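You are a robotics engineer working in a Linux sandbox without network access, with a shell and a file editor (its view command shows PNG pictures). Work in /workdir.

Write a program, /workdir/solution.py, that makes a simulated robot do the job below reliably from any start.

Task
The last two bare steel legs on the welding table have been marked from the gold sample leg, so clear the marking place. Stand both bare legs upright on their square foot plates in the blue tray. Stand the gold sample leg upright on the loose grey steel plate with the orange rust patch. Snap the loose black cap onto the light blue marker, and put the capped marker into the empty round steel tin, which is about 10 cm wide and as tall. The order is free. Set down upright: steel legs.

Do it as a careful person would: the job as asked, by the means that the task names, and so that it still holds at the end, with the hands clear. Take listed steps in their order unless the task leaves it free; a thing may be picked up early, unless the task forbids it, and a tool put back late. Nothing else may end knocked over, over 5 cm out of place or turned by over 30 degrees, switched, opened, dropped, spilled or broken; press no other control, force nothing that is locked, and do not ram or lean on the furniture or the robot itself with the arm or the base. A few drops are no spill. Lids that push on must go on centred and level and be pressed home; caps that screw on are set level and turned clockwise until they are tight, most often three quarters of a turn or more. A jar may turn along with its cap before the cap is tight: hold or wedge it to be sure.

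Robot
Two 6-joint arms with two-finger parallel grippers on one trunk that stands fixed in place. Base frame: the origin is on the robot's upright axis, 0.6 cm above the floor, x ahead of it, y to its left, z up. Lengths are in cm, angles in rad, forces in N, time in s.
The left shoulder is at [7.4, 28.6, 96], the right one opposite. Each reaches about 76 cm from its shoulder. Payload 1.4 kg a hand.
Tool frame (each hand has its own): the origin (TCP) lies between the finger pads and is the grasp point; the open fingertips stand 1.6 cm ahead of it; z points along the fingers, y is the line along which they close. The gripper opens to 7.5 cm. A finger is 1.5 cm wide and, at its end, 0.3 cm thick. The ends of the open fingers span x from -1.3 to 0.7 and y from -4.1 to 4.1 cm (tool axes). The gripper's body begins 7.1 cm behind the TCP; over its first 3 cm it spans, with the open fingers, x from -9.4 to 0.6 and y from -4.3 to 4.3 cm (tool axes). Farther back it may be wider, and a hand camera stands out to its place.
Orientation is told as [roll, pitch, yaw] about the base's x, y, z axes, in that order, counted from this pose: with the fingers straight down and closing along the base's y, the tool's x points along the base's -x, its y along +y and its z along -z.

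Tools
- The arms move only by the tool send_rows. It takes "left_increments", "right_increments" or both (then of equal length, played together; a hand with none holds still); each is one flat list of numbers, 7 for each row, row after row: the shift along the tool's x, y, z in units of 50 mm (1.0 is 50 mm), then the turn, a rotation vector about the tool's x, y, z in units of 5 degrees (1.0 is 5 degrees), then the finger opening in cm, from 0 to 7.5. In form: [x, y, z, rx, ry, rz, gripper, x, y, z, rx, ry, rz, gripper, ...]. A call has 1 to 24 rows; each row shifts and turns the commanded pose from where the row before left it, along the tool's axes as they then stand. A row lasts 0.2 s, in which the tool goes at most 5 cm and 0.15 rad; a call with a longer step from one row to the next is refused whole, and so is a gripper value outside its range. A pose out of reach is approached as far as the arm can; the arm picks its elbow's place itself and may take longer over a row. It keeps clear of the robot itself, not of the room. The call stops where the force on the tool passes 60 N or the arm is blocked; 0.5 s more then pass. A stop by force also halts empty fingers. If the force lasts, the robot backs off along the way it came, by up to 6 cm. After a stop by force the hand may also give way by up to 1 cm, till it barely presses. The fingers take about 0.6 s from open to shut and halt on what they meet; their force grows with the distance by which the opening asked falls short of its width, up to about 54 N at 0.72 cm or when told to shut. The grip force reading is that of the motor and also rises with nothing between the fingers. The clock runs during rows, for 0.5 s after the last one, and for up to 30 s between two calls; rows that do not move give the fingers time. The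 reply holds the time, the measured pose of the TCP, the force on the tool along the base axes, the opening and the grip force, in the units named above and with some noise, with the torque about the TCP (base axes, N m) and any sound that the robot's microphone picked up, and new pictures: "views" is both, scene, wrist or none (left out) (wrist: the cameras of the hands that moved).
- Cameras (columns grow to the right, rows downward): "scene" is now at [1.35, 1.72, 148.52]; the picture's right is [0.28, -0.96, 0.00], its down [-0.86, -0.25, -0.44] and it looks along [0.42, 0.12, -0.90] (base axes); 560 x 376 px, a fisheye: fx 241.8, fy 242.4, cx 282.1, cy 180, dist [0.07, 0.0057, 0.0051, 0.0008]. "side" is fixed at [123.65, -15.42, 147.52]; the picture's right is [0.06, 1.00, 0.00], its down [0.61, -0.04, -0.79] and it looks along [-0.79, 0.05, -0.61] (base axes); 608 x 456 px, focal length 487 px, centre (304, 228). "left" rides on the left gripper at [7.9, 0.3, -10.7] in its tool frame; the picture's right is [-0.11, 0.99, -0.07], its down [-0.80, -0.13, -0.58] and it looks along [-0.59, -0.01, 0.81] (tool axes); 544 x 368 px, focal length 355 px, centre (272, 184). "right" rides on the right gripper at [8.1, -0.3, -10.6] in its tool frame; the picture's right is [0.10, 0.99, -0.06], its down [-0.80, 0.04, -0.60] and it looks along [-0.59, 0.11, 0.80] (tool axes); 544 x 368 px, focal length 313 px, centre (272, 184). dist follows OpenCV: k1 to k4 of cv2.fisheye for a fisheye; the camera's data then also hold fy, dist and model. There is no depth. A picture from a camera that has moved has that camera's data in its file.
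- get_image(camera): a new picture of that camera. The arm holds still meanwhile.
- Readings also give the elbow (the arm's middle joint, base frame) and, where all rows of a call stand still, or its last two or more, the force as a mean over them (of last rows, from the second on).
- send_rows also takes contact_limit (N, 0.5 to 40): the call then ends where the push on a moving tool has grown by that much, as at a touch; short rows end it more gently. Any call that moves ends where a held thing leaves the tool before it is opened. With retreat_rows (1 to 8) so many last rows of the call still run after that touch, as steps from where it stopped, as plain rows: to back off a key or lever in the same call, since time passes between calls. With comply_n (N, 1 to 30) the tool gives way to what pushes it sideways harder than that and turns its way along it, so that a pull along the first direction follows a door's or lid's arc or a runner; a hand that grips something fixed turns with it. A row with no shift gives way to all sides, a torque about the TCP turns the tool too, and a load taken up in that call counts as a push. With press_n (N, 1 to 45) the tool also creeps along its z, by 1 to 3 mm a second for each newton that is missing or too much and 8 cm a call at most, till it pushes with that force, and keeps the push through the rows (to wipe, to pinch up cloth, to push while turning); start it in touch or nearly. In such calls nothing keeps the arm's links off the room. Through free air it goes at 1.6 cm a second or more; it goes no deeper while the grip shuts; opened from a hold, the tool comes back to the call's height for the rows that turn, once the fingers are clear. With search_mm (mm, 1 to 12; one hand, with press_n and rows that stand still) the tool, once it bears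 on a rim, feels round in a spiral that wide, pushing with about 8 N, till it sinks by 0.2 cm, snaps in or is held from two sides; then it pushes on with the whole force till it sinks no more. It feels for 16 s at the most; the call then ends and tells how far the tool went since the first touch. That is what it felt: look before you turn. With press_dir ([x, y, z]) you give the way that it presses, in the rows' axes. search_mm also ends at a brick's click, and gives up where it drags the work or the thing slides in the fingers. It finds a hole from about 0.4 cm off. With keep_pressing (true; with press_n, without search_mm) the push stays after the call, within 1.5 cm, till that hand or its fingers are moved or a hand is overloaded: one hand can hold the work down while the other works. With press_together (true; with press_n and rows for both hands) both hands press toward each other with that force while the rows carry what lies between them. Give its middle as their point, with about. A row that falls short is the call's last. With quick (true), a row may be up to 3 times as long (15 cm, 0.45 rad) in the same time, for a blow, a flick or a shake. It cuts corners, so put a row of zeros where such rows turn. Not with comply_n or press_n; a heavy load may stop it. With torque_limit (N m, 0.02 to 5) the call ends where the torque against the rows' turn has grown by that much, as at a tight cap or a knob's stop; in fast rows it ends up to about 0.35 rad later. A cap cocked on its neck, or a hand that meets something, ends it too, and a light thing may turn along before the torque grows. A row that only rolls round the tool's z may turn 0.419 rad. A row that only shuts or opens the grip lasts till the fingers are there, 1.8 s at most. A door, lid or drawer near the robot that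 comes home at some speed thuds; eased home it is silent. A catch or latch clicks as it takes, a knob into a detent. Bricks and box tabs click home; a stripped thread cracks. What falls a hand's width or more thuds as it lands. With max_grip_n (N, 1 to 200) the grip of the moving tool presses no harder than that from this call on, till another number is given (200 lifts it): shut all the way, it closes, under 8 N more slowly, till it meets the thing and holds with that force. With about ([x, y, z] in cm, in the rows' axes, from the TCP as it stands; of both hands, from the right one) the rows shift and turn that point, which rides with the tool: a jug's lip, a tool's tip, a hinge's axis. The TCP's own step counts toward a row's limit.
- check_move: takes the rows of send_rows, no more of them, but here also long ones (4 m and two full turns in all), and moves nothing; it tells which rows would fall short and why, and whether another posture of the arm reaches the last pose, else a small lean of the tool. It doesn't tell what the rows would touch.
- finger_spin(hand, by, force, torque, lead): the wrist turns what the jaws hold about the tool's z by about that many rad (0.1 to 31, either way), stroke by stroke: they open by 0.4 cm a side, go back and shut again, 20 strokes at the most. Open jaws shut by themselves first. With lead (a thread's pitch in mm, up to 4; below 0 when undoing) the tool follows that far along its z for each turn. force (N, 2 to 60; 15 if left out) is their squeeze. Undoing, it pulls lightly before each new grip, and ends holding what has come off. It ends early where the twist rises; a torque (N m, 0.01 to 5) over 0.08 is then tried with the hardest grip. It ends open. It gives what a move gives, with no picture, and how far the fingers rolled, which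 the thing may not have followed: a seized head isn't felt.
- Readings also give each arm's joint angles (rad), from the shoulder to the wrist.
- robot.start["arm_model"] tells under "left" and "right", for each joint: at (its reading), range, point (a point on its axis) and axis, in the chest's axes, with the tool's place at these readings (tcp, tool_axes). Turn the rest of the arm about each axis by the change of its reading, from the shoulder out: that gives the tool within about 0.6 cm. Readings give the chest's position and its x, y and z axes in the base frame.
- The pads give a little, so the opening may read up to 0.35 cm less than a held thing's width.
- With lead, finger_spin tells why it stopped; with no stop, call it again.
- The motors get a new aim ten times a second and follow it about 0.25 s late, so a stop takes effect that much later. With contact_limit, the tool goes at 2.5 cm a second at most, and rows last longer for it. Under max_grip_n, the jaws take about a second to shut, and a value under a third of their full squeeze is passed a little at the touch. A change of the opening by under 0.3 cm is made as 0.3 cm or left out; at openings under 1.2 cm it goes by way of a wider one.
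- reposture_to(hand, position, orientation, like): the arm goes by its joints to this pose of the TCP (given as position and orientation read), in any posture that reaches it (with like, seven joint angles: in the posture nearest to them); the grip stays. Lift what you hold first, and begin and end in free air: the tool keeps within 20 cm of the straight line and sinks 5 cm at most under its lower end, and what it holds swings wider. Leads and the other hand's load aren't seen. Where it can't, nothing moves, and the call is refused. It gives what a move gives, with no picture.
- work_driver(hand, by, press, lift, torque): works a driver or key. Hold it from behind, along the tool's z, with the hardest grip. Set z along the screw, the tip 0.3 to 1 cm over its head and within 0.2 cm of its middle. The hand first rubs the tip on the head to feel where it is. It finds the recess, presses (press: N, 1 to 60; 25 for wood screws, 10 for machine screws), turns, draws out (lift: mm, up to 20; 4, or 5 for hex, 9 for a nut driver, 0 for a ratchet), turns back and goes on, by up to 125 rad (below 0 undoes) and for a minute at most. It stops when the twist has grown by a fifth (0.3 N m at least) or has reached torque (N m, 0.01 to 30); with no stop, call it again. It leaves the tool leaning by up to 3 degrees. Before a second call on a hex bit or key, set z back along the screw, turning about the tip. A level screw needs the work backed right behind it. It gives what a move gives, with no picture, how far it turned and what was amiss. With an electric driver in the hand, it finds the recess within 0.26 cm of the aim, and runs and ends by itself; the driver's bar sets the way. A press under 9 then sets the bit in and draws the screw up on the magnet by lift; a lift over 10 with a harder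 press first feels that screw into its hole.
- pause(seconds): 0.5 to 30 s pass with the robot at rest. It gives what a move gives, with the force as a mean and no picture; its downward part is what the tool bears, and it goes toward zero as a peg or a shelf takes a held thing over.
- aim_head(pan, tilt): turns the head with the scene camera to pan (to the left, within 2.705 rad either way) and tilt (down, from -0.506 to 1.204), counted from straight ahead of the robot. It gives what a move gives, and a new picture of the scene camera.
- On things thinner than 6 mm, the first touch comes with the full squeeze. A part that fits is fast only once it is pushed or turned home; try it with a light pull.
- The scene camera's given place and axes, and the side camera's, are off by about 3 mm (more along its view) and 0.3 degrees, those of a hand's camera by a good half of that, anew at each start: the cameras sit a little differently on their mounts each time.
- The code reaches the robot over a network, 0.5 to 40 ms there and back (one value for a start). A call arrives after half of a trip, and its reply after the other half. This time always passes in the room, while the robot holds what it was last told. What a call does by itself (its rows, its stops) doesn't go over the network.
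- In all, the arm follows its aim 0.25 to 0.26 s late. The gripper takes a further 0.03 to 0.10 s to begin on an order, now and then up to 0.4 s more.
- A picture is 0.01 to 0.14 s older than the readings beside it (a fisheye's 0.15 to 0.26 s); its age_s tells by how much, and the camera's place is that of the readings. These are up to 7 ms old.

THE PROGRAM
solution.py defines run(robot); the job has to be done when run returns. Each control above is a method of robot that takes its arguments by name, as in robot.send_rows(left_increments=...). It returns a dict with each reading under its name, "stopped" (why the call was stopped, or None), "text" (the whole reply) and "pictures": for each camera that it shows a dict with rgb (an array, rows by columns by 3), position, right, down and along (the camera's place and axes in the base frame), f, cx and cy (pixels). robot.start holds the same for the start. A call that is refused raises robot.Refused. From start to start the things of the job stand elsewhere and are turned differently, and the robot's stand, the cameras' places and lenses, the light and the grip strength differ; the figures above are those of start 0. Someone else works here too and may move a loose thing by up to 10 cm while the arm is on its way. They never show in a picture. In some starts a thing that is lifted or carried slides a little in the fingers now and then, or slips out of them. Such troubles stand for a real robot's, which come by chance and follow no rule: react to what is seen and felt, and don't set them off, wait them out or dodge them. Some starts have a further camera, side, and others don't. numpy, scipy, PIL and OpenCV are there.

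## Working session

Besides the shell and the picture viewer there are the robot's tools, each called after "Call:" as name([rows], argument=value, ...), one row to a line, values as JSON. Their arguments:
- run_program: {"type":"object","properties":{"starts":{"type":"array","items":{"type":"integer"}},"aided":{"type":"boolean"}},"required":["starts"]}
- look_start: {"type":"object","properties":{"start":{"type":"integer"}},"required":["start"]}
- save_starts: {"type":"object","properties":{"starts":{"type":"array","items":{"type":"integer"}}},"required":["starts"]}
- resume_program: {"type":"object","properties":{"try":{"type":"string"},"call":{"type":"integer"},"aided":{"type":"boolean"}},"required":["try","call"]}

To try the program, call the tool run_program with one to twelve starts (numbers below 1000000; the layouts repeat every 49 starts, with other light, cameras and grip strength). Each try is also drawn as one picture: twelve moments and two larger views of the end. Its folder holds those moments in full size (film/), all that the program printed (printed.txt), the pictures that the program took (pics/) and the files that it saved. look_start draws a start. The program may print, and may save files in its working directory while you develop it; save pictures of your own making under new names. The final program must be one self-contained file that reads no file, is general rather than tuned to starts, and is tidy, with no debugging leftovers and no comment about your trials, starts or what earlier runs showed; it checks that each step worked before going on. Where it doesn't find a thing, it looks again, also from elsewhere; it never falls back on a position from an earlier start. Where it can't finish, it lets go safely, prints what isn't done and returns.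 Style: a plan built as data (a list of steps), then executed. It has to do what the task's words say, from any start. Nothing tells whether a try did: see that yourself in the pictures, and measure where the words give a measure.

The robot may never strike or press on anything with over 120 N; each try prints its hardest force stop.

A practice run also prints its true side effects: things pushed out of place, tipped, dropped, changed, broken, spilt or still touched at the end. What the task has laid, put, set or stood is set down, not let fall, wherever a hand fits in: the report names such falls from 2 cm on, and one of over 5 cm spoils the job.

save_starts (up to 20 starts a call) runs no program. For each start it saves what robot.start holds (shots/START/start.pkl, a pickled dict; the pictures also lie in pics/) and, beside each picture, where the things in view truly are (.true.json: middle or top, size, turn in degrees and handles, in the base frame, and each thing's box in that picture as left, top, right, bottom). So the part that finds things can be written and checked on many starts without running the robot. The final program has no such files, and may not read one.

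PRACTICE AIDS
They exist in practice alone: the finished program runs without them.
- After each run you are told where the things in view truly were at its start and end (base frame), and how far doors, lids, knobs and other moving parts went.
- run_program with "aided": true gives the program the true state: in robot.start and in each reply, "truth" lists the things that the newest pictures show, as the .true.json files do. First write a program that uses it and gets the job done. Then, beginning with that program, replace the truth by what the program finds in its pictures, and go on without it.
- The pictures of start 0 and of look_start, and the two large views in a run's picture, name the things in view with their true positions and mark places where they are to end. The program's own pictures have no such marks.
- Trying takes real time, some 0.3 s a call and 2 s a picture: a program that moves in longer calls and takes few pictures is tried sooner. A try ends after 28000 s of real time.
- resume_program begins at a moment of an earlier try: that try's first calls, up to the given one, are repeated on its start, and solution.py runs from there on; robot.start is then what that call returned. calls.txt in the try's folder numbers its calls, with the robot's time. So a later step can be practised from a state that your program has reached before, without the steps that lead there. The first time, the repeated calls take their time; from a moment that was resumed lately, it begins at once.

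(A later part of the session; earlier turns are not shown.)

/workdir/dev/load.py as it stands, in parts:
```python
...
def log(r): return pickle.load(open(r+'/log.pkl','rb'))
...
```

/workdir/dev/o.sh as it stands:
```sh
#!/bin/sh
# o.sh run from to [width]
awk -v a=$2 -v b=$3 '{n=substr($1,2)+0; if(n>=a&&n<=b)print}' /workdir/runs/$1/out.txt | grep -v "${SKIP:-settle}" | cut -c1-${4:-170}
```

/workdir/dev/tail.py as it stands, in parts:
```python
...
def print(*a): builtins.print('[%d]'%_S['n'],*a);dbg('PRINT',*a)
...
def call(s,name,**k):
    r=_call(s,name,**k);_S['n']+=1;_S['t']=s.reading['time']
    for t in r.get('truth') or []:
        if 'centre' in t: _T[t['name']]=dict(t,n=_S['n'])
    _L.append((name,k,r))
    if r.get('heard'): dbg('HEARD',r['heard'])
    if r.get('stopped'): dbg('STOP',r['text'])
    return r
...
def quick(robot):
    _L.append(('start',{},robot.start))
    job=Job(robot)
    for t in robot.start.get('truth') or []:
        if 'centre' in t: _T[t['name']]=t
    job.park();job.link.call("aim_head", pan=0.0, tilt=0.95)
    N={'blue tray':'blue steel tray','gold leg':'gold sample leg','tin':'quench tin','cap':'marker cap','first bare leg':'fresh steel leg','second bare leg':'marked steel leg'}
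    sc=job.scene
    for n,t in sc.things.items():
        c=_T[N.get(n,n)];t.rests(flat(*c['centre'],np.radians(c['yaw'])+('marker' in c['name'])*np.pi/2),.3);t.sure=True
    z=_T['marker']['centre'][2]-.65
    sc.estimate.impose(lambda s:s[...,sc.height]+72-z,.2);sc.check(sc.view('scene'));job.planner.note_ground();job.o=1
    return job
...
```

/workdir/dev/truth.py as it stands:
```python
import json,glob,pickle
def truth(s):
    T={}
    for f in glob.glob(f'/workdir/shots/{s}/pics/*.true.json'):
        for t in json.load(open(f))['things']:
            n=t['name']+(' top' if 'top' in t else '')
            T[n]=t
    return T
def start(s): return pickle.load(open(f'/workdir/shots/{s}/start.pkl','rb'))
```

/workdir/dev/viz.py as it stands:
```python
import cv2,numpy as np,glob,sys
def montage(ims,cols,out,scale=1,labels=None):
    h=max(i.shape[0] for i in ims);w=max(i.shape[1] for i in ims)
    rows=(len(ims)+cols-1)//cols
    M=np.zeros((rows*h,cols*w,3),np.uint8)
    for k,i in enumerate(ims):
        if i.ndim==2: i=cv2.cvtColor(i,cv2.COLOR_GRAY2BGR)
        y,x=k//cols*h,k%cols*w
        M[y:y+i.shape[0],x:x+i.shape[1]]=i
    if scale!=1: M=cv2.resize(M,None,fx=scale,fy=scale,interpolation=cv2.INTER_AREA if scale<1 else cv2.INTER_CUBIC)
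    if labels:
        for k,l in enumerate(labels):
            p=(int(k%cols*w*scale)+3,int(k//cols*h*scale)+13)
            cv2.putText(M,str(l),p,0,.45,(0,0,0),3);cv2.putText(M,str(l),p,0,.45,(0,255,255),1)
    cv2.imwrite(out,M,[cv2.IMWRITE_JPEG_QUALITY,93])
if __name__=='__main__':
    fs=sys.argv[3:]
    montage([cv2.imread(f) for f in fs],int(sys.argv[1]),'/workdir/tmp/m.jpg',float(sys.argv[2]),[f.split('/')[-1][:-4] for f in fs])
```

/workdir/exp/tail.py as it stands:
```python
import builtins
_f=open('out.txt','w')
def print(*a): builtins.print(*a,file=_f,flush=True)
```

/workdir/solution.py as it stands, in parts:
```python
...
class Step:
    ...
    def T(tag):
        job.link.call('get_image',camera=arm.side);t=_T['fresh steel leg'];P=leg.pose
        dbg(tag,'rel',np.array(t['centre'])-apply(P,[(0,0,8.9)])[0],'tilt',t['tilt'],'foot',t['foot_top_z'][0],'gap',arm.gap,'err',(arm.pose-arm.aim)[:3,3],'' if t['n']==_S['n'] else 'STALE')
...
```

```bash
cd /workdir && export OPENBLAS_NUM_THREADS=1 && sed -i 's/job.park();job.link.call("aim_head", pan=0.0, tilt=0.95)/job.park();job.link.call("aim_head", pan=0.0, tilt=0.95);job.link.call("get_image",camera="scene")/' dev/tail.py && sed -i "s/        if 'centre' in t: _T\[t\['name'\]\]=dict(t,n=_S\['n'\])/        if 'centre' in t or 'top' in t: _T[t['name']]={'tilt':0,'centre':t.get('top'),**t,'n':_S['n']}/" dev/tail.py && grep -n "_T\[t" dev/tail.py; sed -n 66,72p runs/013_start0/calls.txt | cut -c1-150; python3 - <<'E'
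exec(open('/workdir/dev/load.py').read())
L=log('runs/013_start0')
rows=np.reshape(L[70][1]['right_increments'],(-1,7));print(rows)
open('solution.py','w').write('''
import numpy as np
rows=%r
def run(robot):
    for r in rows:
        x=robot.send_rows(right_increments=r,views='wrist')
        t=[t for t in x['truth'] if t['name']=='fresh steel leg']
        print(x['time'],x['right_position'],x['right_finger_gap'],x['right_grip_force'],t and (t[0]['centre'],t[0]['tilt']),x['stopped'])
        if x['stopped']: break
'''%rows.tolist())
E
```

```text
13:        if 'centre' in t or 'top' in t: _T[t['name']]={'tilt':0,'centre':t.get('top'),**t,'n':_S['n']}
85:        if 'centre' in t: _T[t['name']]=t
66 225.1 s send_rows
67 226.2 s send_rows
68 227.7 s send_rows
69 228.8 s send_rows
70 233.1 s send_rows
71 233.9 s reposture_to
72 235.4 s send_rows
[[-0.17 -0.01 -0.01  0.72  0.1   0.07  0.  ]
 [-0.09 -0.01 -0.02  0.68  0.04  0.19  0.  ]
 [-0.09 -0.01 -0.03  0.7   0.03  0.21  0.  ]
 [-0.09 -0.   -0.05  0.71  0.02  0.23  0.  ]
 [-0.09 -0.   -0.06  0.71  0.    0.25  0.  ]
 [-0.26 -0.03  0.27  0.66 -0.07  0.21  0.  ]
 [-0.25  0.01  0.26  0.66 -0.09  0.24  0.  ]
 [-0.24  0.06  0.25  0.64 -0.1   0.28  0.  ]
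 [-0.23  0.08  0.24  0.63 -0.12  0.3   0.  ]
 [-0.23  0.11  0.24  0.63 -0.14  0.31  0.  ]
 [-0.09  0.18  0.22  0.57  0.01  0.41  0.  ]
 [-0.18  0.19  0.15  0.59 -0.1   0.37  0.  ]
 [-0.1   0.25  0.07  0.48 -0.05  0.34  0.  ]
 [-0.1   0.26  0.04  0.48 -0.07  0.34  0.  ]]
```

Call:
resume_program(try="013_start0", call=69, aided=true)

```text
start 0: the program ran to its end; ended at 236 s after 9 calls; force stops 0; side effects: leg work tipped; leg work was dropped, not set down; fresh steel leg was let fall 8 cm into its place; picture: runs/015_start0/film.png
truly, at the start (base frame, cm): fresh steel leg middle [57.6, -26.6, 80.3], turned 63.0 degrees; blue steel tray top [60.6, 0.9, 71.7], turned 171.0 degrees; marked steel leg middle [56.8, 22.5, 80.3], turned 179.0 degrees; gold sample leg middle [75.5, -34.0, 80.3], turned -34.0 degrees; rusty plate middle [36.8, -28.0, 71.7], turned 10.0 degrees; marker middle [45.9, -15.1, 72.1], turned -89.0 degrees; quench tin middle [28.2, 14.0, 76.4], turned 45.0 degrees; marker cap middle [37.6, -6.5, 72.1], turned -86.0 degrees; blue steel tray middle [60.6, 0.9, 73.4], turned 171.0 degrees
truly, at the end (base frame, cm): fresh steel leg middle [49.9, -28.8, 76.2], turned -5.0 degrees; blue steel tray top [60.6, 0.9, 71.7], turned 171.0 degrees; marked steel leg middle [56.8, 22.5, 80.3], turned 179.0 degrees; gold sample leg middle [75.5, -34.0, 80.3], turned -34.0 degrees; rusty plate middle [36.8, -28.0, 71.7], turned 10.0 degrees; marker middle [45.9, -15.1, 72.1], turned -89.0 degrees; quench tin middle [28.2, 14.0, 76.4], turned 45.0 degrees; blue steel tray middle [60.6, 0.9, 73.4], turned 171.0 degrees; marker cap middle [37.6, -6.5, 72.1], turned -86.0 degrees; electrode stub middle [73.9, -61.3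, 71.7], turned -68.0 degrees
truly, parts that move: drill switch turns from 0 (shut) to 90 (open) degrees: 0 at the start, 0 to 0 on the way, 0 at the end; drill chuck turns from 0 (shut) to 360 (open) degrees: 0 at the start, 0 to 0 on the way, 0 at the end; drill feed lever turns from 0 (shut) to 150 (open) degrees: -0 at the start, -0 to -0 on the way, -0 at the end
229.8 [59.85, -31.16, 87.62] 1.58 54.2 ([57.7, -26.4, 83.3], 1) None
230.5 [59.82, -30.96, 88.09] 1.58 53.9 ([58.1, -26.1, 83.9], 0) None
231.2 [59.6, -30.77, 88.44] 1.58 54.2 ([58.2, -25.8, 84.3], 0) None
232.0 [59.42, -30.73, 88.84] 1.58 54.0 ([58.3, -25.7, 84.7], 0) None
232.7 [59.17, -30.75, 89.2] 1.58 53.6 ([58.4, -25.7, 85.2], 1) None
233.4 [60.06, -29.33, 89.25] 1.58 53.8 ([59.5, -24.1, 85.3], 1) None
234.2 [61.02, -28.03, 89.48] 1.58 53.7 ([60.8, -22.8, 85.5], 0) None
234.9 [62.86, -26.54, 91.72] 1.66 0.0 ([60.6, -21.8, 81.3], 9) None
235.6 [64.49, -25.92, 95.78] 0.0 41.7 ([49.9, -28.8, 76.2], 90) stopped in row 1 (right hand): the held thing left the tool; the commanded pose is now the measured one
```

```bash
cd /workdir && for s in 3 4 9; do echo S$s; awk '/> cap_marker/{f=1} f' runs/013_start$s/out.txt | grep -v "settle\|check\|locate\|fingers 4" | sed 's/  */ /g; s/-> None//; s/-> True//' | cut -c1-140 | head -$([ $s = 9 ] && echo 64 || echo 36); done
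```

```text
S3
[232 541] > cap_marker
[238 554] > take right marker 2
[250 573] right touch 0.8  at [42.35 -0.25 74.49] htl [0.25 0.1 0.01] err [0.08 0.01 0.02] lift 0.0 gap 4.00
[251 575] right fingers 0  at [42.32 -0.24 74.42] htl [0.25 0.1 0.01] err [ 0.03 -0.04 0.04] lift 0.0 gap 1.17
[253 579] > put right 
[266 600] right touch 3.0  at [ 50.88 -16.09 74.21] htl [-1.49 0.1 -0. ] err [-0.08 -0.01 0.08] lift 0.0 gap 1.17
[273 616] > take right cap 4
[285 636] right touch 0.8  at [34.51 5.59 74.56] htl [-0.02 0.4 0. ] err [ 0.03 -0.1 0.02] lift 0.0 gap 3.98
[286 638] right fingers 0  at [34.53 5.65 74.53] htl [-0.02 0.4 0. ] err [ 0.02 -0.06 0.03] lift 0.0 gap 1.55
[297 658] right touch 0.8  at [ 51.68 -27.9 74.37] htl [1.67 0.41 0.01] err [-0.07 -0.04 0.03] lift 0.0 gap 1.55
[302 671] TRUE before [49.6, -8.5, 79.2] 5 [49.4, -8.8, 85.0] 0 dist 5.81
[303 671] pic right z72.7 
[303 671] > press right 
[304 673] press -3 [48.45 -8.03 85.49] [-0.07 -0.07 -0.28] [-1. -5. 8. -3. 19. 0.] [0.6, -0.8, 2.6] 1.53
[305 675] press -6 [48.59 -7.87 85.26] [ 0.06 0.09 -0.23] [ -1. -6. 4. -11. 25. -3.] [1.2, 1.7, 5.5] 1.53
[306 676] press -9 [48.54 -7.83 85.16] [ 0.01 0.13 -0.1 ] [ 0. -11. 8. -13. 25. -3.] [0.7, 3.0, 7.9] 1.53
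[307 678] HEARD snap
[307 678] press -12 [48.61 -7.79 84.95] [ 0.08 0.18 -0.21] [ -0. -5. -0. -10. 26. 4.] [0.8, 0.2, 10.2] 1.53
[310 683] TRUE after [49.4, -8.7, 81.7] 0 [49.5, -8.7, 87.2] 0 dist 5.50
[310 683] > stow_marker
[310 683] > put right tin
[310 683] PRINT put the capped marker into the tin: there is no free way for the right arm
[310 683] > stow_marker
[310 683] > put right tin
[310 683] PRINT put the capped marker into the tin: there is no free way for the right arm
[310 683] > stow_marker
[310 683] > put right tin
[310 683] PRINT put the capped marker into the tin: there is no free way for the right arm
[310 683] > stow_marker
[310 683] > put right tin
[310 683] PRINT put the capped marker into the tin: there is no free way for the right arm
[310 683] PRINT Not done: stand the first bare leg in the tray; put the capped marker into the tin; stand the gold leg on the rusty plate
[310 683] cpu 74
S4
[162 461] > cap_marker
[170 481] > take left marker 5
[182 500] left touch 0.8  at [ 41.21 -11.76 74.67] htl [-0.1 0.55 -0.01] err [ 0.14 -0.21 0.04] lift 0.0 gap 3.97
[183 502] left fingers 0  at [ 41.28 -11.76 74.6 ] htl [-0.1 0.55 -0.01] err [ 0.14 -0.19 0.03] lift 0.0 gap 1.18
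[185 506] > put left 
[194 523] left touch 3.0  at [46.38 5.78 74.39] htl [-2.08 0.56 0. ] err [ 0.02 -0.07 0.04] lift 0.0 gap 1.18
[201 538] > take left cap 3
[213 558] left touch 0.8  at [32.63 -1.54 74.73] htl [ 0.08 0.25 -0.01] err [ 0.13 -0.08 0.04] lift 0.0 gap 3.97
[214 560] left fingers 0  at [32.64 -1.58 74.63] htl [ 0.07 0.25 -0.01] err [ 0.1 -0.1 0.04] lift 0.0 gap 1.54
[225 578] left touch 0.8  at [40.67 -4.4 74.89] htl [1.06 0.25 0.01] err [-0.06 -0. 0.06] lift 0.0 gap 1.54
[230 591] TRUE before [50.3, 12.1, 73.7] 90 [50.2, 13.0, 86.0] 1 dist 12.33
[231 591] pic left z72.8 
[231 591] > press left 
[232 593] press -3 [49.95 13.64 85.58] [-0.19 -0.05 -0.85] [-2. 10. -8. -8. 33. -1.] [2.6, 0.6, -0.3] 1.54
[233 594] press -6 [49.25 13.74 82.49] [-0.9 0.05 -3.08] [ -2. 41. -9. -26. 91. 2.] [1.1, -0.2, -0.6] 1.54
[238 608] PRINT snap the cap onto the marker: the cap didn't snap on
[238 608] > cap_marker
[238 608] > put left 
[246 622] left touch 3.0  at [39.83 -6.81 74.92] htl [0.3 0.25 0. ] err [0.08 0.04 0.03] lift 0.0 gap 1.54
[251 632] seek moved marker by [7.95 0.16] to [50.29 11.54 73.47]
[251 632] seek left z72.8 tray 36% 0.51 e0.9/0 | marker 100% 0.56 e0.6/0 | gold 79% 0.55 e1.2/0 | second 11% 0.48 e0.8/0 | plate 79% 0.54 e0
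[255 642] > take left cap 4
[264 657] left touch 0.8  at [39.8 -7.1 74.75] htl [ 0.29 0.4 -0. ] err [ 0.13 -0.08 -0.03] lift 0.0 gap 4.00
[265 659] left fingers 0  at [39.83 -7.08 74.7 ] htl [ 0.29 0.4 -0. ] err [ 0.13 -0.09 -0.02] lift 0.0 gap 1.54
[279 680] left touch 0.8  at [46.77 1.5 74.68] htl [ 1.22 0.4 -0.01] err [ 0.21 -0.08 -0.02] lift 0.0 gap 1.54
[288 697] TRUE before [53.3, 19.0, 73.7] 90 [53.1, 20.5, 85.6] 1 dist 12.00
[289 697] pic left z72.9 
[289 697] > press left 
[290 699] press -3 [52.71 21.06 85.15] [-0.31 -0.12 -1.08] [-5. 6. 3. -9. 46. -1.] [0.1, -0.4, -0.3] 1.54
[291 701] press -6 [52.12 21.19 81.85] [-0.9 0.02 -3.3 ] [ -4. 34. 14. -34. 90. 0.] [4.1, 1.5, -1.5] 1.54
[296 715] PRINT snap the cap onto the marker: the cap didn't snap on
[296 715] > cap_marker
[296 715] > put left 
[306 732] left touch 3.0  at [47.57 -2.69 74.8 ] htl [ 0. 0.4 -0. ] err [ 0.02 -0.1 0.03] lift 0.0 gap 1.54
[311 742] seek moved marker by [7.77 0.07] to [53.48 18.8 73.52]
[311 742] seek left z72.9 tray 65% 0.59 e0.9/-1 | marker 69% 0.56 e0.3/-1 | gold 24% 0.43 e1.3/0 | first 32% 0.44 e0.9/-1 | second 11% 0.54 
S9
[242 547] > cap_marker
[248 561] > take left marker 2
[261 582] left touch 0.8  at [44.18 8.17 73.77] htl [ 0.3 0.1 -0. ] err [ 0.01 -0.16 0.04] lift 0.0 gap 3.97
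[262 584] left fingers 0  at [44.06 8.18 73.74] htl [0.3 0.1 0. ] err [-0.08 -0.15 0.02] lift 0.0 gap 1.19
[264 588] > put left 
[276 610] left touch 3.0  at [46.11 14.59 73.79] htl [-2.08 0.1 0.01] err [-0.09 -0.21 0.02] lift 0.0 gap 1.19
[283 623] > take left cap 4
[297 650] left touch 0.8  at [33.5 13.75 73.91] htl [ 0.12 0.4 -0. ] err [-0.15 -0.17 0.07] lift 0.0 gap 4.00
[298 652] left fingers 0  at [33.5 13.78 73.91] htl [0.12 0.4 0. ] err [-0.17 -0.13 0.06] lift 0.0 gap 1.62
[312 675] left touch 0.8  at [40.26 3.94 73.85] htl [1.05 0.4 0. ] err [-0.18 -0.15 0.01] lift 0.0 gap 1.57
[321 692] TRUE before [49.8, 19.1, 73.4] 90 [49.3, 20.5, 84.4] 2 dist 11.10
[322 692] pic left z72.2 
[322 692] > press left 
[323 694] press -3 [48.73 22.22 83.62] [-0.5 -0.06 -1.35] [-2. 6. 21. -9. 45. -8.] [-1.3, -2.5, 2.1] 1.57
[328 708] PRINT snap the cap onto the marker: the cap didn't snap on
[328 708] > cap_marker
[328 708] > put left 
[340 727] left touch 3.0  at [35.38 3.7 73.95] htl [-0. 0.4 0. ] err [-0.27 -0.14 0.05] lift 0.0 gap 1.57
[345 736] seek moved marker by [7.48 0.19] to [49.98 19.64 72.85]
[345 736] seek left z72.2 tray 47% 0.57 e0.4/0 | marker 63% 0.58 e0.6/0 | gold 60% 0.56 e0.4/0 | second 65% 0.49 e0.5/1 | plate 79% 0.66 e0.
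[349 748] > take left cap 4
[362 768] left touch 0.8  at [35.43 3.63 73.97] htl [-0. 0.4 0. ] err [-0.21 -0.05 0.05] lift 0.0 gap 3.97
[363 770] left fingers 0  at [35.37 3.55 73.98] htl [-0.01 0.4 0. ] err [-0.25 -0.12 0.05] lift 0.0 gap 1.51
[377 793] left touch 0.8  at [46.13 9.28 73.96] htl [1.25 0.4 0. ] err [-0.2 -0.12 0.1 ] lift 0.0 gap 1.51
[386 811] TRUE before [52.5, 26.4, 73.4] 90 [51.8, 27.2, 84.3] 0 dist 10.95
[387 811] pic left z72.3 
[387 811] > press left 
[388 813] press -3 [50.98 28.78 83.59] [-0.51 -0.15 -1.53] [ -3. 9. 25. -12. 44. -12.] [0.2, -0.6, 1.3] 1.51
[393 827] PRINT snap the cap onto the marker: the cap didn't snap on
[393 827] > cap_marker
[393 827] > put left 
[405 846] left touch 3.0  at [43.45 7.65 73.98] htl [-0. 0.4 -0. ] err [-0.2 -0.19 0.07] lift 0.0 gap 1.51
[410 856] seek moved marker by [7.74 0.24] to [52.42 26.89 72.92]
[410 856] seek left z72.3 tray 56% 0.59 e0.5/0 | marker 100% 0.56 e0.5/-179 | gold 16% 0.52 e0.4/0 | second 89% 0.54 e0.5/0 | plate 100% 0.6
[414 866] > take left marker 11
[427 888] left touch 0.8  at [52.33 27.51 73.95] htl [ 1.49 0.4 -0. ] err [-0.1 -0.06 0.06] lift 0.0 gap 4.00
[428 890] left fingers 0  at [52.07 27.55 73.93] htl [1.49 0.4 0. ] err [-0.35 -0.04 0.02] lift 0.0 gap 1.22
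[430 894] > put left 
[443 919] left touch 3.0  at [45.85 25.2 73.97] htl [-1.34 0.4 0.01] err [ 0.06 -0.11 0.05] lift 0.0 gap 1.22
[450 934] > take left cap 5
[464 960] left touch 0.8  at [43.58 7.47 73.92] htl [-0. 0.55 -0. ] err [-0.03 -0.15 0.04] lift 0.0 gap 4.00
[465 962] left fingers 0  at [43.52 7.48 73.93] htl [-0. 0.55 0. ] err [-0.08 -0.15 0.03] lift 0.0 gap 1.62
[481 987] left touch 0.8  at [42.88 36.09 74.02] htl [-1.34 0.55 0. ] err [-0.06 -0.09 0.06] lift 0.0 gap 1.62
[490 1005] TRUE before [46.8, 16.1, 79.0] 1 [46.8, 16.3, 84.8] 1 dist 5.80
[491 1005] pic left z72.3 
[491 1005] > press left 
[492 1006] press -3 [46.17 15.9 85.32] [-0.3 -0.1 -0.29] [ -5. -4. 12. -9. -14. -2.] [2.3, -2.3, 1.0] 1.62
[493 1008] press -6 [46.06 15.97 85.11] [-0.42 -0.03 -0.21] [ -5. -7. 11. 4. -20. -6.] [1.3, -2.5, 4.3] 1.62
[494 1010] press -9 [46.09 15.91 84.99] [-0.39 -0.1 -0.12] [ -6. -4. 6. 10. -14. -6.] [1.0, -1.8, 9.2] 1.62
[495 1011] press -12 [46.06 15.91 84.89] [-0.42 -0.09 -0.1 ] [ -7. -6. 8. 9. -16. -5.] [1.4, -3.1, 11.6] 1.62
[496 1013] press -15 [46.11 15.84 84.81] [-0.37 -0.17 -0.08] [ -7. -1. -2. 20. -15. -9.] [-0.4, 0.5, 16.0] 1.62
[497 1014] press -18 [46.07 15.95 84.66] [-0.41 -0.05 -0.15] [ -6. -1. 4. 14. -11. -8.] [0.2, -0.6, 18.9] 1.62
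[498 1016] HEARD snap
[498 1016] press -21 [45.97 15.86 84.5 ] [-0.51 -0.14 -0.16] [ -9. -3. 8. 12. -14. -10.] [0.5, -1.3, 21.9] 1.62
[501 1021] TRUE after [47.1, 16.0, 81.6] 1 [47.0, 16.1, 87.1] 1 dist 5.50
[501 1021] > stow_marker
[501 1021] > put left tin
[519 1060] left touch 11.0  at [24.54 19.98 85.61] htl [ 1.61 -0.65 -0. ] err [-0.14 0. 0.05] lift 0.0 gap 1.62
[521 1063] left fingers 3.0  at [24.43 19.98 85.63] htl [ 1.61 -0.65 0.01] err [-0.25 0. 0.07] lift 0.0 gap 3.02
[524 1069] > stand gold leg rusty plate
[532 1095] > take right gold leg 46
[540 1110] right fingers 0  at [ 75.35 -13.11 86.06] htl [ 0.24 1.2 -0. ] err [ 0.05 -0.06 0.03] lift 0.0 gap 1.59
[550 1125] right weigh  at [ 75.57 -12.99 88.84] htl [ 0.24 1.21 -0. ] err [ 0.28 0.06 -0.19] lift 8.7 gap 1.59
[550 1125] > put right rusty plate
```

```bash
cd /workdir && export OPENBLAS_NUM_THREADS=1 && cat > dev/replay.py <<'E'
exec(open('/workdir/dev/load.py').read())
r,a,b,n=sys.argv[1],*map(int,sys.argv[2:5])
L=log('runs/'+r);C=[]
for i in range(a+1,b+1):
    if L[i][0]=='send_rows':
        (k,v),=L[i][1].items();print(i,len(v)//7)
        C+=[(i,{k:v[j:j+7*n]}) for j in range(0,len(v),7*n)]
open('solution.py','w').write('''
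import numpy as np
C=%r
def run(robot):
    for i,k in C:
        x=robot.send_rows(**k,views='both');T={t['name']:t for t in x['truth']}
        a,b=T.get('marker'),T.get('marker cap')
        print(i,x[list(k)[0][:-10]+'position'],a and (a['centre'],a['tilt'],a['yaw']),b and (b['centre'],b['tilt'],b['yaw']),a and b and round(float(np.linalg.norm(np.subtract(a['centre'],b['centre']))),1))
'''%C)
E
python3 dev/replay.py 013_start4 225 229 4
```

```text
226 4
227 24
228 14
229 13
```

Call:
resume_program(try="013_start4", call=225, aided=true)

```text
start 4: the program ran to its end; ended at 597 s after 15 calls; force stops 0; side effects: marker/cap is still touched; picture: runs/016_start4/film.png
truly, at the start (base frame, cm): fresh steel leg middle [57.0, -33.6, 81.9], turned -83.0 degrees; blue steel tray top [69.7, 3.8, 73.2], turned 93.0 degrees; marked steel leg middle [39.8, 33.7, 81.9], turned 111.0 degrees; gold sample leg middle [70.4, -31.7, 81.9], turned -53.0 degrees; rusty plate middle [40.1, -21.9, 73.2], turned -157.0 degrees; marker middle [43.0, -11.2, 73.6], turned -95.0 degrees; quench tin middle [24.9, 20.4, 78.0], turned -111.0 degrees; marker cap middle [33.6, -1.0, 73.7], turned -85.0 degrees; tape scrap middle [51.6, -63.8, 73.2], its own corners [[49.7, -62.7, 73.0], [51.2, -65.9, 73.5], [53.4, -64.9, 73.5], [51.9, -61.7, 73.0]], 100% lying open
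truly, at the end (base frame, cm): fresh steel leg middle [67.5, -2.2, 82.3], turned -87.0 degrees; blue steel tray top [69.7, 3.8, 73.2], turned 93.0 degrees; marked steel leg middle [66.0, 8.9, 82.3], turned -178.0 degrees; gold sample leg middle [70.4, -31.7, 81.9], turned -53.0 degrees; rusty plate middle [40.1, -21.9, 73.2], turned -157.0 degrees; marker middle [49.8, 11.7, 73.7], turned 160.0 degrees; quench tin middle [24.9, 20.4, 78.0], turned -111.0 degrees; marker cap middle [50.2, 13.0, 85.7], turned -85.0 degrees; blue steel tray middle [69.7, 3.8, 75.0], turned 93.0 degrees; hammer middle [64.6, 39.6, 74.5], turned 103.0 degrees
truly, parts that move: drill switch turns from 0 (shut) to 90 (open) degrees: 0 at the start, 0 to 0 on the way, 0 at the end; torch trigger slides from 0 (shut) to 5 (open) mm: -0 at the start, -0 to -0 on the way, -0 at the end; drill chuck turns from 0 (shut) to 360 (open) degrees: 0 at the start, 0 to 0 on the way, 0 at the end
226 [41.0, -4.06, 75.04] ([46.1, 5.2, 73.7], 90, 152.0) ([41.3, -3.5, 73.8], 90, -30.0) 9.9
227 [41.52, -3.34, 74.98] ([46.1, 5.2, 73.7], 90, 152.0) ([41.8, -2.9, 73.7], 90, -31.0) 9.2
227 [41.89, -2.58, 74.97] ([46.1, 5.2, 73.7], 90, 152.0) ([42.2, -2.1, 73.7], 90, -31.0) 8.3
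227 [42.44, -1.7, 74.97] ([46.1, 5.2, 73.7], 90, 152.0) ([42.7, -1.2, 73.7], 89, -32.0) 7.2
227 [42.86, -0.7, 74.96] ([46.1, 5.4, 73.7], 90, 152.0) ([43.1, -0.2, 73.7], 89, -32.0) 6.4
227 [43.4, 0.18, 74.95] ([46.7, 6.3, 73.7], 90, 152.0) ([43.7, 0.7, 73.7], 89, -32.0) 6.4
227 [43.41, 0.27, 74.9] ([46.7, 6.4, 73.7], 90, 152.0) ([43.7, 0.8, 73.7], 89, -32.0) 6.4
228 [44.07, 1.36, 78.29] ([47.2, 7.2, 75.2], 75, -164.0) ([44.3, 1.8, 76.9], 75, -80.0) 6.4
228 [45.45, 2.8, 81.72] ([47.9, 7.9, 76.8], 59, -144.0) ([45.5, 2.8, 80.3], 60, -93.0) 6.6
228 [47.05, 4.86, 84.12] ([49.3, 10.4, 77.2], 54, -135.0) ([46.9, 4.6, 82.7], 45, -96.0) 8.3
228 [47.99, 6.2, 85.14] ([49.8, 11.7, 73.7], 90, 160.0) ([47.8, 5.8, 83.8], 38, -96.0) 11.9
229 [49.43, 9.1, 86.5] ([49.8, 11.7, 73.7], 90, 160.0) ([49.1, 8.3, 85.2], 23, -93.0) 12.0
229 [50.31, 12.45, 86.64] ([49.8, 11.7, 73.7], 90, 160.0) ([49.9, 11.4, 85.5], 7, -88.0) 11.8
229 [50.58, 14.2, 86.7] ([49.8, 11.7, 73.7], 90, 160.0) ([50.2, 13.0, 85.8], 1, -85.0) 12.2
229 [50.55, 14.07, 86.62] ([49.8, 11.7, 73.7], 90, 160.0) ([50.2, 13.0, 85.7], 1, -85.0) 12.1
```

```bash
cd /workdir && export SKIP="settle\|locate"; dev/o.sh 013_start3 108 134 200; dev/o.sh 013_start2 67 112 170;  cd runs; ls 013_start3/v1[0-3]* 013_start2/v0[6-9]* 013_start2/v10* | tr '\n' ' '; python3 ../dev/viz.py 3 1 013_start3/v110_scene.jpg 013_start3/v125_right.jpg 013_start3/v129_right.jpg $(ls 013_start2/v09[4-8]* 013_start2/v10[0-3]* | tail -3)
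```

```text
[110 298] check right z72.5 
[111 298] check scene z72.5 tray 97% 0.54 e0.3/0 | marker 100% 0.65 e0.3/0 | gold 40% 0.56 e0.1/0 | first 100% 0.45 e0.3/0 | plate 100% 0.55 e0.2/0 | tin 100% 0.45 e0.1/-2 | cap 100% 0.59 e0.2/-178
[120 312]     right touch 6.0 -> True at [ 72.23 -13.83  87.98] htl [ 0.48  1.05 -0.  ] err [-0.05 -0.01  0.02] lift 8.4 gap 1.60
[122 315]     right fingers 5.0 -> None at [ 72.17 -13.87  87.57] htl [ 0.48  1.04 -0.  ] err [-0.1  -0.05 -0.4 ] lift 0.0 gap 5.00
[125 321] check right z72.4 tray 90% 0.57 e0.3/0 | gold 72% 0.52 e0.1/0 | first 70% 0.44 e0.3/0 | second 100% 0.48 e0.3/0
[125 321]   seek moved second bare leg by [8.57 1.75] to [ 75.75 -16.71  72.47]
[125 321]   seek right z72.5 tray 90% 0.57 e0.2/0 | gold 72% 0.52 e0.1/0 | first 70% 0.44 e0.2/0 | second 71% 0.53 e8.7/-99
[127 327] check right z72.5 tray 79% 0.56 e0.3/0 | gold 92% 0.56 e0.1/0 | first 49% 0.35!! e0.2/0 | second 80% 0.25!! e8.7/-99
[127 327]   seek moved second bare leg by [2.1  0.55] to [ 76.06 -14.64  72.5 ]
[127 327]   seek right z72.5 tray 79% 0.56 e0.2/0 | gold 92% 0.56 e0.2/0 | first 49% 0.35!! e0.2/0 | second 68% 0.47 e6.8/-68
[127 327] > stand second bare leg blue tray
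[129 332] check right z72.5 tray 80% 0.57 e0.2/0 | gold 12% 0.51 e0.2/0 | first 100% 0.48 e0.1/0 | second 54% 0.22!! e6.8/-68
[129 332]   seek moved second bare leg by [3.93 0.67] to [ 73.73 -17.8   72.47]
[129 332]   seek right z72.5 tray 80% 0.57 e0.2/0 | gold 12% 0.51 e0.2/0 | first 100% 0.48 e0.1/0 | second 56% 0.52 e9.4/-106
[131 338] check right z72.5 tray 81% 0.58 e0.2/0 | gold 100% 0.57 e0.2/0 | first 55% 0.37!! e0.1/0 | second 70% 0.20!! e9.4/-106
[131 338]   seek moved second bare leg by [4.18 0.53] to [ 76.59 -14.77  72.48]
[131 338]   seek right z72.5 tray 81% 0.58 e0.2/0 | gold 100% 0.57 e0.2/0 | first 55% 0.37!! e0.1/0 | second 78% 0.46 e7.2/-76
[133 344] check right z72.5 tray 53% 0.58 e0.2/0 | gold 64% 0.53 e0.2/0 | first 80% 0.47 e0.1/0 | second 73% 0.30!! e7.2/-76
[133 344]   seek moved second bare leg by [1.36 0.2 ] to [ 77.77 -15.41  72.49]
[133 344]   seek right z72.5 tray 53% 0.58 e0.2/0 | gold 64% 0.53 e0.2/0 | first 80% 0.47 e0.0/0 | second 77% 0.46 e8.3/-87
[133 344] > take right second bare leg 48
[67 216]     left weigh -> None at [53.11 31.85 88.52] htl [0.92 0.91 0.  ] err [ 0.08 -0.06 -0.07] lift 9.0 gap 1.60
[67 216] > put left  blue tray
[69 221] check left z71.8 
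[70 221] check scene z71.8 tray 65% 0.50 e0.5/0 | marker 100% 0.65 e0.2/0 | gold 100% 0.54 e0.3/0 | second 100% 0.47 e0.3/0 | plate 100% 0.56 e0.3/0 | tin 100% 0.48 e0.3/
[78 233]     left touch 6.0 -> True at [61.26 -1.6  88.33] htl [-0.01  0.92 -0.01] err [ 0.21 -0.24  0.46] lift 9.0 gap 1.60
[79 235] PRINT stand the first bare leg in the tray: the first bare leg didn't come down where it should
[79 235] > stand first bare leg blue tray
[79 235] > put left 
[89 252]     left touch 3.0 -> True at [43.33 -0.03 86.01] htl [ 0.01  0.91 -0.01] err [ 0.18 -0.21  0.04] lift 9.0 gap 1.60
[91 255]     left fingers 7.0 -> None at [43.19 -0.01 85.75] htl [-0.    0.9  -0.01] err [ 0.04 -0.19 -0.22] lift 0.0 gap 7.03
[94 262] check left z71.8 tray 68% 0.56 e0.5/0 | gold 45% 0.51 e0.3/0 | first 17% 0.28!! e9.2/16 | second 40% 0.43 e0.2/1
[96 266] check left z71.8 tray 31% 0.38!! e0.5/0 | marker 100% 0.64 e0.2/0 | first 85% 0.20!! e9.2/16 | second 33% 0.29!! e0.2/1 | plate 45% 0.52 e0.3/0 | cap 44% 0.51 e0
[96 266]   seek moved first bare leg by [9.21 0.26] to [46.41 13.01 71.82]
[96 266]   seek left z71.8 tray 31% 0.38!! e0.5/0 | marker 100% 0.64 e0.2/0 | first 96% 0.57 e0.0/1 | second 33% 0.29!! e0.3/1 | plate 45% 0.52 e0.3/0 | cap 44% 0.51 e0.1
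[99 275] check left z71.8 tray 25% 0.46 e0.3/0 | marker 41% 0.51 e0.1/0 | first 100% 0.54 e0.0/0 | second 17% 0.36!! e0.2/1 | cap 100% 0.54 e0.1/0
[99 275] > take left first bare leg 16
[102 288] check left z71.8 tray 72% 0.57 e0.3/0 | gold 76% 0.41!! e0.2/0 | first 22% 0.38!! e0.0/0 | second 49% 0.45 e0.1/0
[103 288] check scene z71.8 tray 95% 0.59 e0.3/0 | marker 100% 0.64 e0.1/0 | gold 100% 0.55 e0.2/0 | first 25% 0.37!! e0.0/0 | second 100% 0.45 e0.2/0 | plate 100% 0.57 e
[103 288] PRINT stand the first bare leg in the tray: the first bare leg isn't seen in its place
[103 288] > stand first bare leg blue tray
[109 312] check right z71.8 tray 68% 0.61 e0.3/0 | gold 42% 0.49 e0.3/0 | first 17% 0.51 e0.1/0
[111 317] check right z71.8 tray 26% 0.37!! e0.3/0 | first 100% 0.55 e0.1/0 | tin 53% 0.50 e0.4/1
[111 317] > take right first bare leg 16
013_start2/v069_left.jpg 013_start2/v070_scene.jpg 013_start2/v094_left.jpg 013_start2/v096_left.jpg 013_start2/v099_left.jpg 013_start2/v102_left.jpg 013_start2/v103_scene.jpg 013_start2/v109_right.jpg 013_start3/v110_right.jpg 013_start3/v111_scene.jpg 013_start3/v125_right.jpg 013_start3/v127_right.jpg 013_start3/v129_right.jpg 013_start3/v131_right.jpg 013_start3/v133_right.jpg 013_start3/v135_right.jpg [ WARN:0@0.008] global loadsave.cpp:275 findDecoder imread_('013_start3/v110_scene.jpg'): can't open/read file: check file path/integrity
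Traceback (most recent call last):
  File "/workdir/runs/../dev/viz.py", line 18, in <module>
    montage([cv2.imread(f) for f in fs],int(sys.argv[1]),'/workdir/tmp/m.jpg',float(sys.argv[2]),[f.split('/')[-1][:-4] for f in fs])
    ~~~~~~~^^^^^^^^^^^^^^^^^^^^^^^^^^^^^^^^^^^^^^^^^^^^^^^^^^^^^^^^^^^^^^^^^^^^^^^^^^^^^^^^^^^^^^^^^^^^^^^^^^^^^^^^^^^^^^^^^^^^^^^^^^
  File "/workdir/runs/../dev/viz.py", line 3, in montage
    h=max(i.shape[0] for i in ims);w=max(i.shape[1] for i in ims)
  File "/workdir/runs/../dev/viz.py", line 3, in <genexpr>
    h=max(i.shape[0] for i in ims);w=max(i.shape[1] for i in ims)
          ^^^^^^^
AttributeError: 'NoneType' object has no attribute 'shape'
```

View /workdir/tmp/m.jpg

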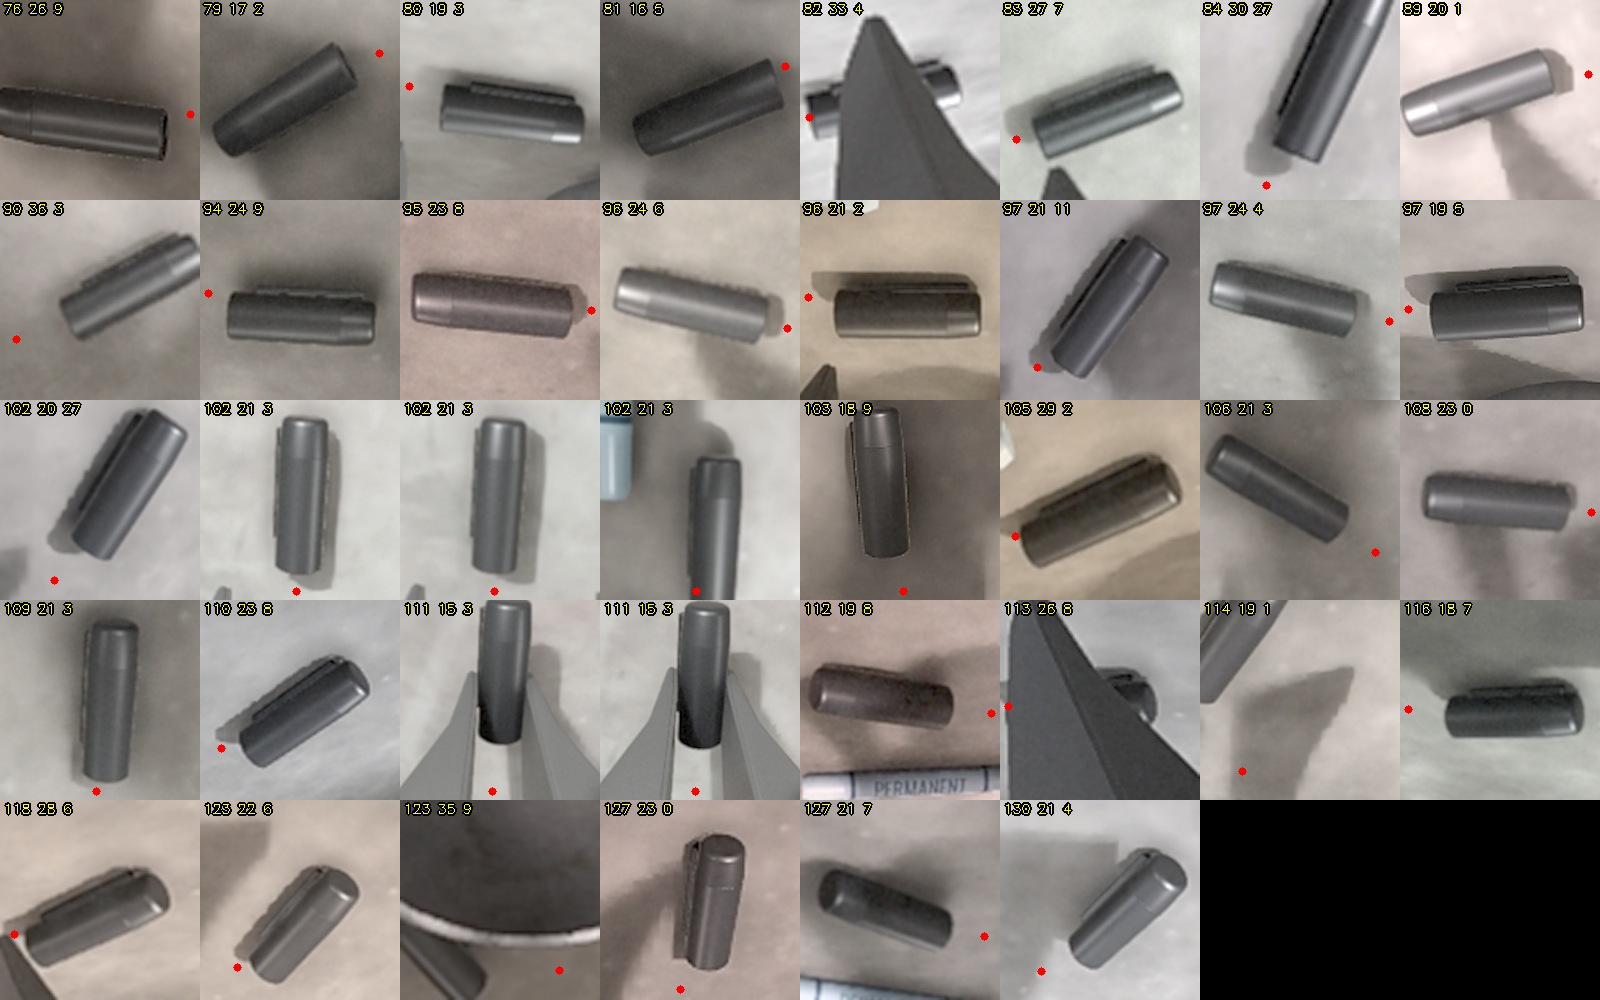

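```bash
cd /workdir/runs; rm -f ../tmp/m.jpg; python3 ../dev/viz.py 3 1 013_start3/v111_scene.jpg 013_start3/v125_right.jpg 013_start3/v129_right.jpg 013_start3/v110_right.jpg 013_start2/v069_left.jpg 013_start2/v102_left.jpg; cd ..; export SKIP="settle\|locate\|fingers"; dev/o.sh 013_start5 60 228 150 | sed 's/  */ /g'
```

```text
[64 201] left weigh -> None at [54.39 31.19 88.91] htl [0.58 0.76 0. ] err [ 0.05 -0.02 -0.09] lift 8.2 gap 1.58
[64 201] > put left blue tray
[66 206] check left z72.2 tray 35% 0.54 e0.8/0 | gold 24% 0.40!! e0.3/0
[77 222] left touch 6.0 -> True at [63.84 8.65 86.55] htl [-0.16 0.76 0. ] err [0.01 0.03 0.23] lift 8.2 gap 1.58
[82 232] check left z72.2 tray 74% 0.54 e0.7/0 | marker 27% 0.50 e0.4/0 | first 100% 0.53 e0.5/-1
[82 232] > stand second bare leg blue tray
[84 236] check left z72.1 tray 79% 0.61 e0.6/0 | first 87% 0.51 e0.5/0
[90 259] check right z72.1 second 92% 0.66 e0.4/0 | plate 75% 0.61 e0.3/0
[90 259] > take right second bare leg 86
[94 274] check right z72.1 tray 27% 0.43 e0.6/0 | marker 72% 0.56 e0.4/0 | first 40% 0.55 e0.6/0 | second 38% 0.68 e0.5/0 | plate 33% 0.55 e0.3/0 | ti
[104 290] right weigh -> None at [ 46.92 -17.49 88.74] htl [1.79 0.3 0. ] err [ 0.05 0.04 -0.16] lift 8.7 gap 1.58
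[104 290] > put right 
[112 309] right touch 3.0 -> True at [ 44.77 -26.41 85.93] htl [-0.97 0.3 -0. ] err [-0.06 -0.07 0.09] lift 8.7 gap 1.58
[117 318] check right z72.1 tray 27% 0.42!! e0.6/0 | marker 80% 0.63 e0.4/0 | gold 82% 0.61 e0.3/0 | first 42% 0.41!! e0.6/0 | second 100% 0.59 e0.4/0
[117 318] > take right second bare leg 22
[120 327] check right z72.1 gold 15% 0.60 e0.3/0 | first 33% 0.47 e0.6/0 | second 20% 0.55 e0.4/0
[128 340] right weigh -> None at [ 44.62 -26.61 88.71] htl [ 0.6 1.35 -0. ] err [-0.16 -0.1 -0.18] lift 7.5 gap 1.58
[128 340] > put right blue tray
[131 346] check right z72.1 
[132 346] check scene z72.1 tray 68% 0.61 e0.7/0 | marker 100% 0.66 e0.5/0 | gold 58% 0.47 e0.7/0 | first 100% 0.46 e0.6/0 | plate 100% 0.52 e0.2/0 | 
[142 362] right touch 6.0 -> True at [73.61 -6.99 86.9 ] htl [-0.16 1.37 0.02] err [0.22 0.16 0.1 ] lift 7.5 gap 1.58
[147 372] check right z72.1 tray 64% 0.59 e0.7/0 | gold 62% 0.54 e0.6/0 | first 100% 0.48 e0.6/0 | second 100% 0.52 e0.7/0
[147 372] seek moved second bare leg by [6.28 1.24] to [80.09 -9.42 72.12]
[147 372] seek right z72.1 tray 64% 0.59 e0.6/0 | gold 62% 0.54 e0.6/0 | first 100% 0.48 e0.6/0 | second 76% 0.56 e6.2/-70
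[149 378] check right z72.1 tray 85% 0.56 e0.6/0 | gold 66% 0.59 e0.6/0 | first 100% 0.50 e0.6/0 | second 74% 0.41!! e6.2/-70
[149 378] seek moved second bare leg by [3.22 0.34] to [ 77.3 -11.07 72.12]
[149 378] seek right z72.1 tray 85% 0.56 e0.7/0 | gold 66% 0.59 e0.6/0 | first 100% 0.50 e0.6/0 | second 72% 0.49 e7.4/-89
[151 383] check right z72.1 tray 89% 0.59 e0.7/0 | marker 63% 0.57 e0.4/0 | gold 90% 0.60 e0.6/0 | first 82% 0.47 e0.6/0 | second 75% 0.51 e7.4/-89
[151 383] > stand second bare leg blue tray
[154 391] check right z72.1 tray 66% 0.60 e0.6/0 | gold 21% 0.47 e0.6/0 | first 82% 0.50 e0.6/0 | second 83% 0.48 e7.6/-89
[156 395] check right z72.1 tray 47% 0.54 e0.7/0 | gold 90% 0.64 e0.6/0 | first 81% 0.48 e0.5/0 | second 76% 0.47 e7.6/-89
[156 395] > take right second bare leg 50
[158 401] check right z72.1 second 18% 0.52 e7.6/-89
[176 426] right weigh -> None at [73.94 -6.82 88.72] htl [-0.15 1.5 -0.02] err [-0.04 -0.13 -0.2 ] lift 8.6 gap 1.58
[176 426] > put right blue tray
[178 428] check right z72.1 
[179 428] check scene z72.1 tray 54% 0.58 e0.7/0 | marker 100% 0.67 e0.5/0 | gold 100% 0.56 e0.5/0 | first 97% 0.46 e0.7/0 | plate 91% 0.47 e0.1/0 | t
[186 438] right touch 6.0 -> True at [73.6 -0.41 91.19] htl [ 0.1 1.51 -0.01] err [-0.02 -0.12 -0.21] lift 8.6 gap 1.58
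[187 439] PRINT stand the second bare leg in the tray: the second bare leg didn't come down where it should
[187 439] > stand second bare leg blue tray
[187 439] > put right 
[198 457] right touch 3.0 -> True at [ 60.76 -18.53 86.12] htl [-0.23 1.51 -0.01] err [-0.04 -0.5 0.13] lift 8.6 gap 1.58
[203 468] check right z72.1 tray 77% 0.60 e0.7/0 | gold 15% 0.48 e0.6/0 | first 86% 0.48 e0.7/0 | second 14% 0.55 e8.1/-94
[205 473] check right z72.1 tray 41% 0.46 e0.7/0 | gold 100% 0.60 e0.6/0 | first 46% 0.44 e0.7/0 | second 83% 0.30!! e8.1/-94
[205 473] seek moved second bare leg by [8.36 1.65] to [ 65.14 -15.89 72.13]
[205 473] seek right z72.1 tray 41% 0.46 e0.7/0 | gold 100% 0.60 e0.6/0 | first 46% 0.44 e0.7/0 | second 81% 0.53 e0.6/0
[207 478] check right z72.1 tray 75% 0.59 e0.7/0 | gold 77% 0.59 e0.6/0 | first 62% 0.45 e0.7/0 | second 100% 0.54 e0.6/0
[207 478] > take right second bare leg 22
[209 484] check right z72.2 gold 20% 0.63 e0.5/0 | second 22% 0.53 e0.6/0
[223 504] right weigh -> None at [ 60.28 -18.98 88.77] htl [-0.22 1.35 0.01] err [-0.05 -0.09 -0.2 ] lift 8.2 gap 1.58
[223 504] > put right blue tray
[225 508] check right z72.2 
[226 508] check scene z72.2 tray 70% 0.26!! e5.2/-5 | marker 100% 0.67 e0.6/0 | gold 56% 0.47 e0.6/0 | first 100% 0.06!! e4.5/-5 | plate 100% 0.53 e0.
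[226 508] seek moved blue tray by [5.64 0.09] to [74.25 5.56 72.18]
[226 508] seek scene z72.2 tray 70% 0.61 e0.7/0 | marker 100% 0.67 e0.6/0 | gold 56% 0.47 e0.6/0 | first 100% 0.06!! e4.5/-5 | plate 100% 0.53 e0.2/
[226 508] seek moved first bare leg by [8.08 1.59] to [63.45 -2.77 72.18]
[226 508] seek scene z72.2 tray 70% 0.61 e0.7/0 | marker 100% 0.67 e0.6/0 | gold 56% 0.47 e0.6/0 | first 63% 0.48 e12.4/86 | plate 100% 0.53 e0.2/0 
[226 508] PRINT stand the second bare leg in the tray: the blue tray has moved
[226 508] > stand second bare leg blue tray
[226 508] > put right 
```

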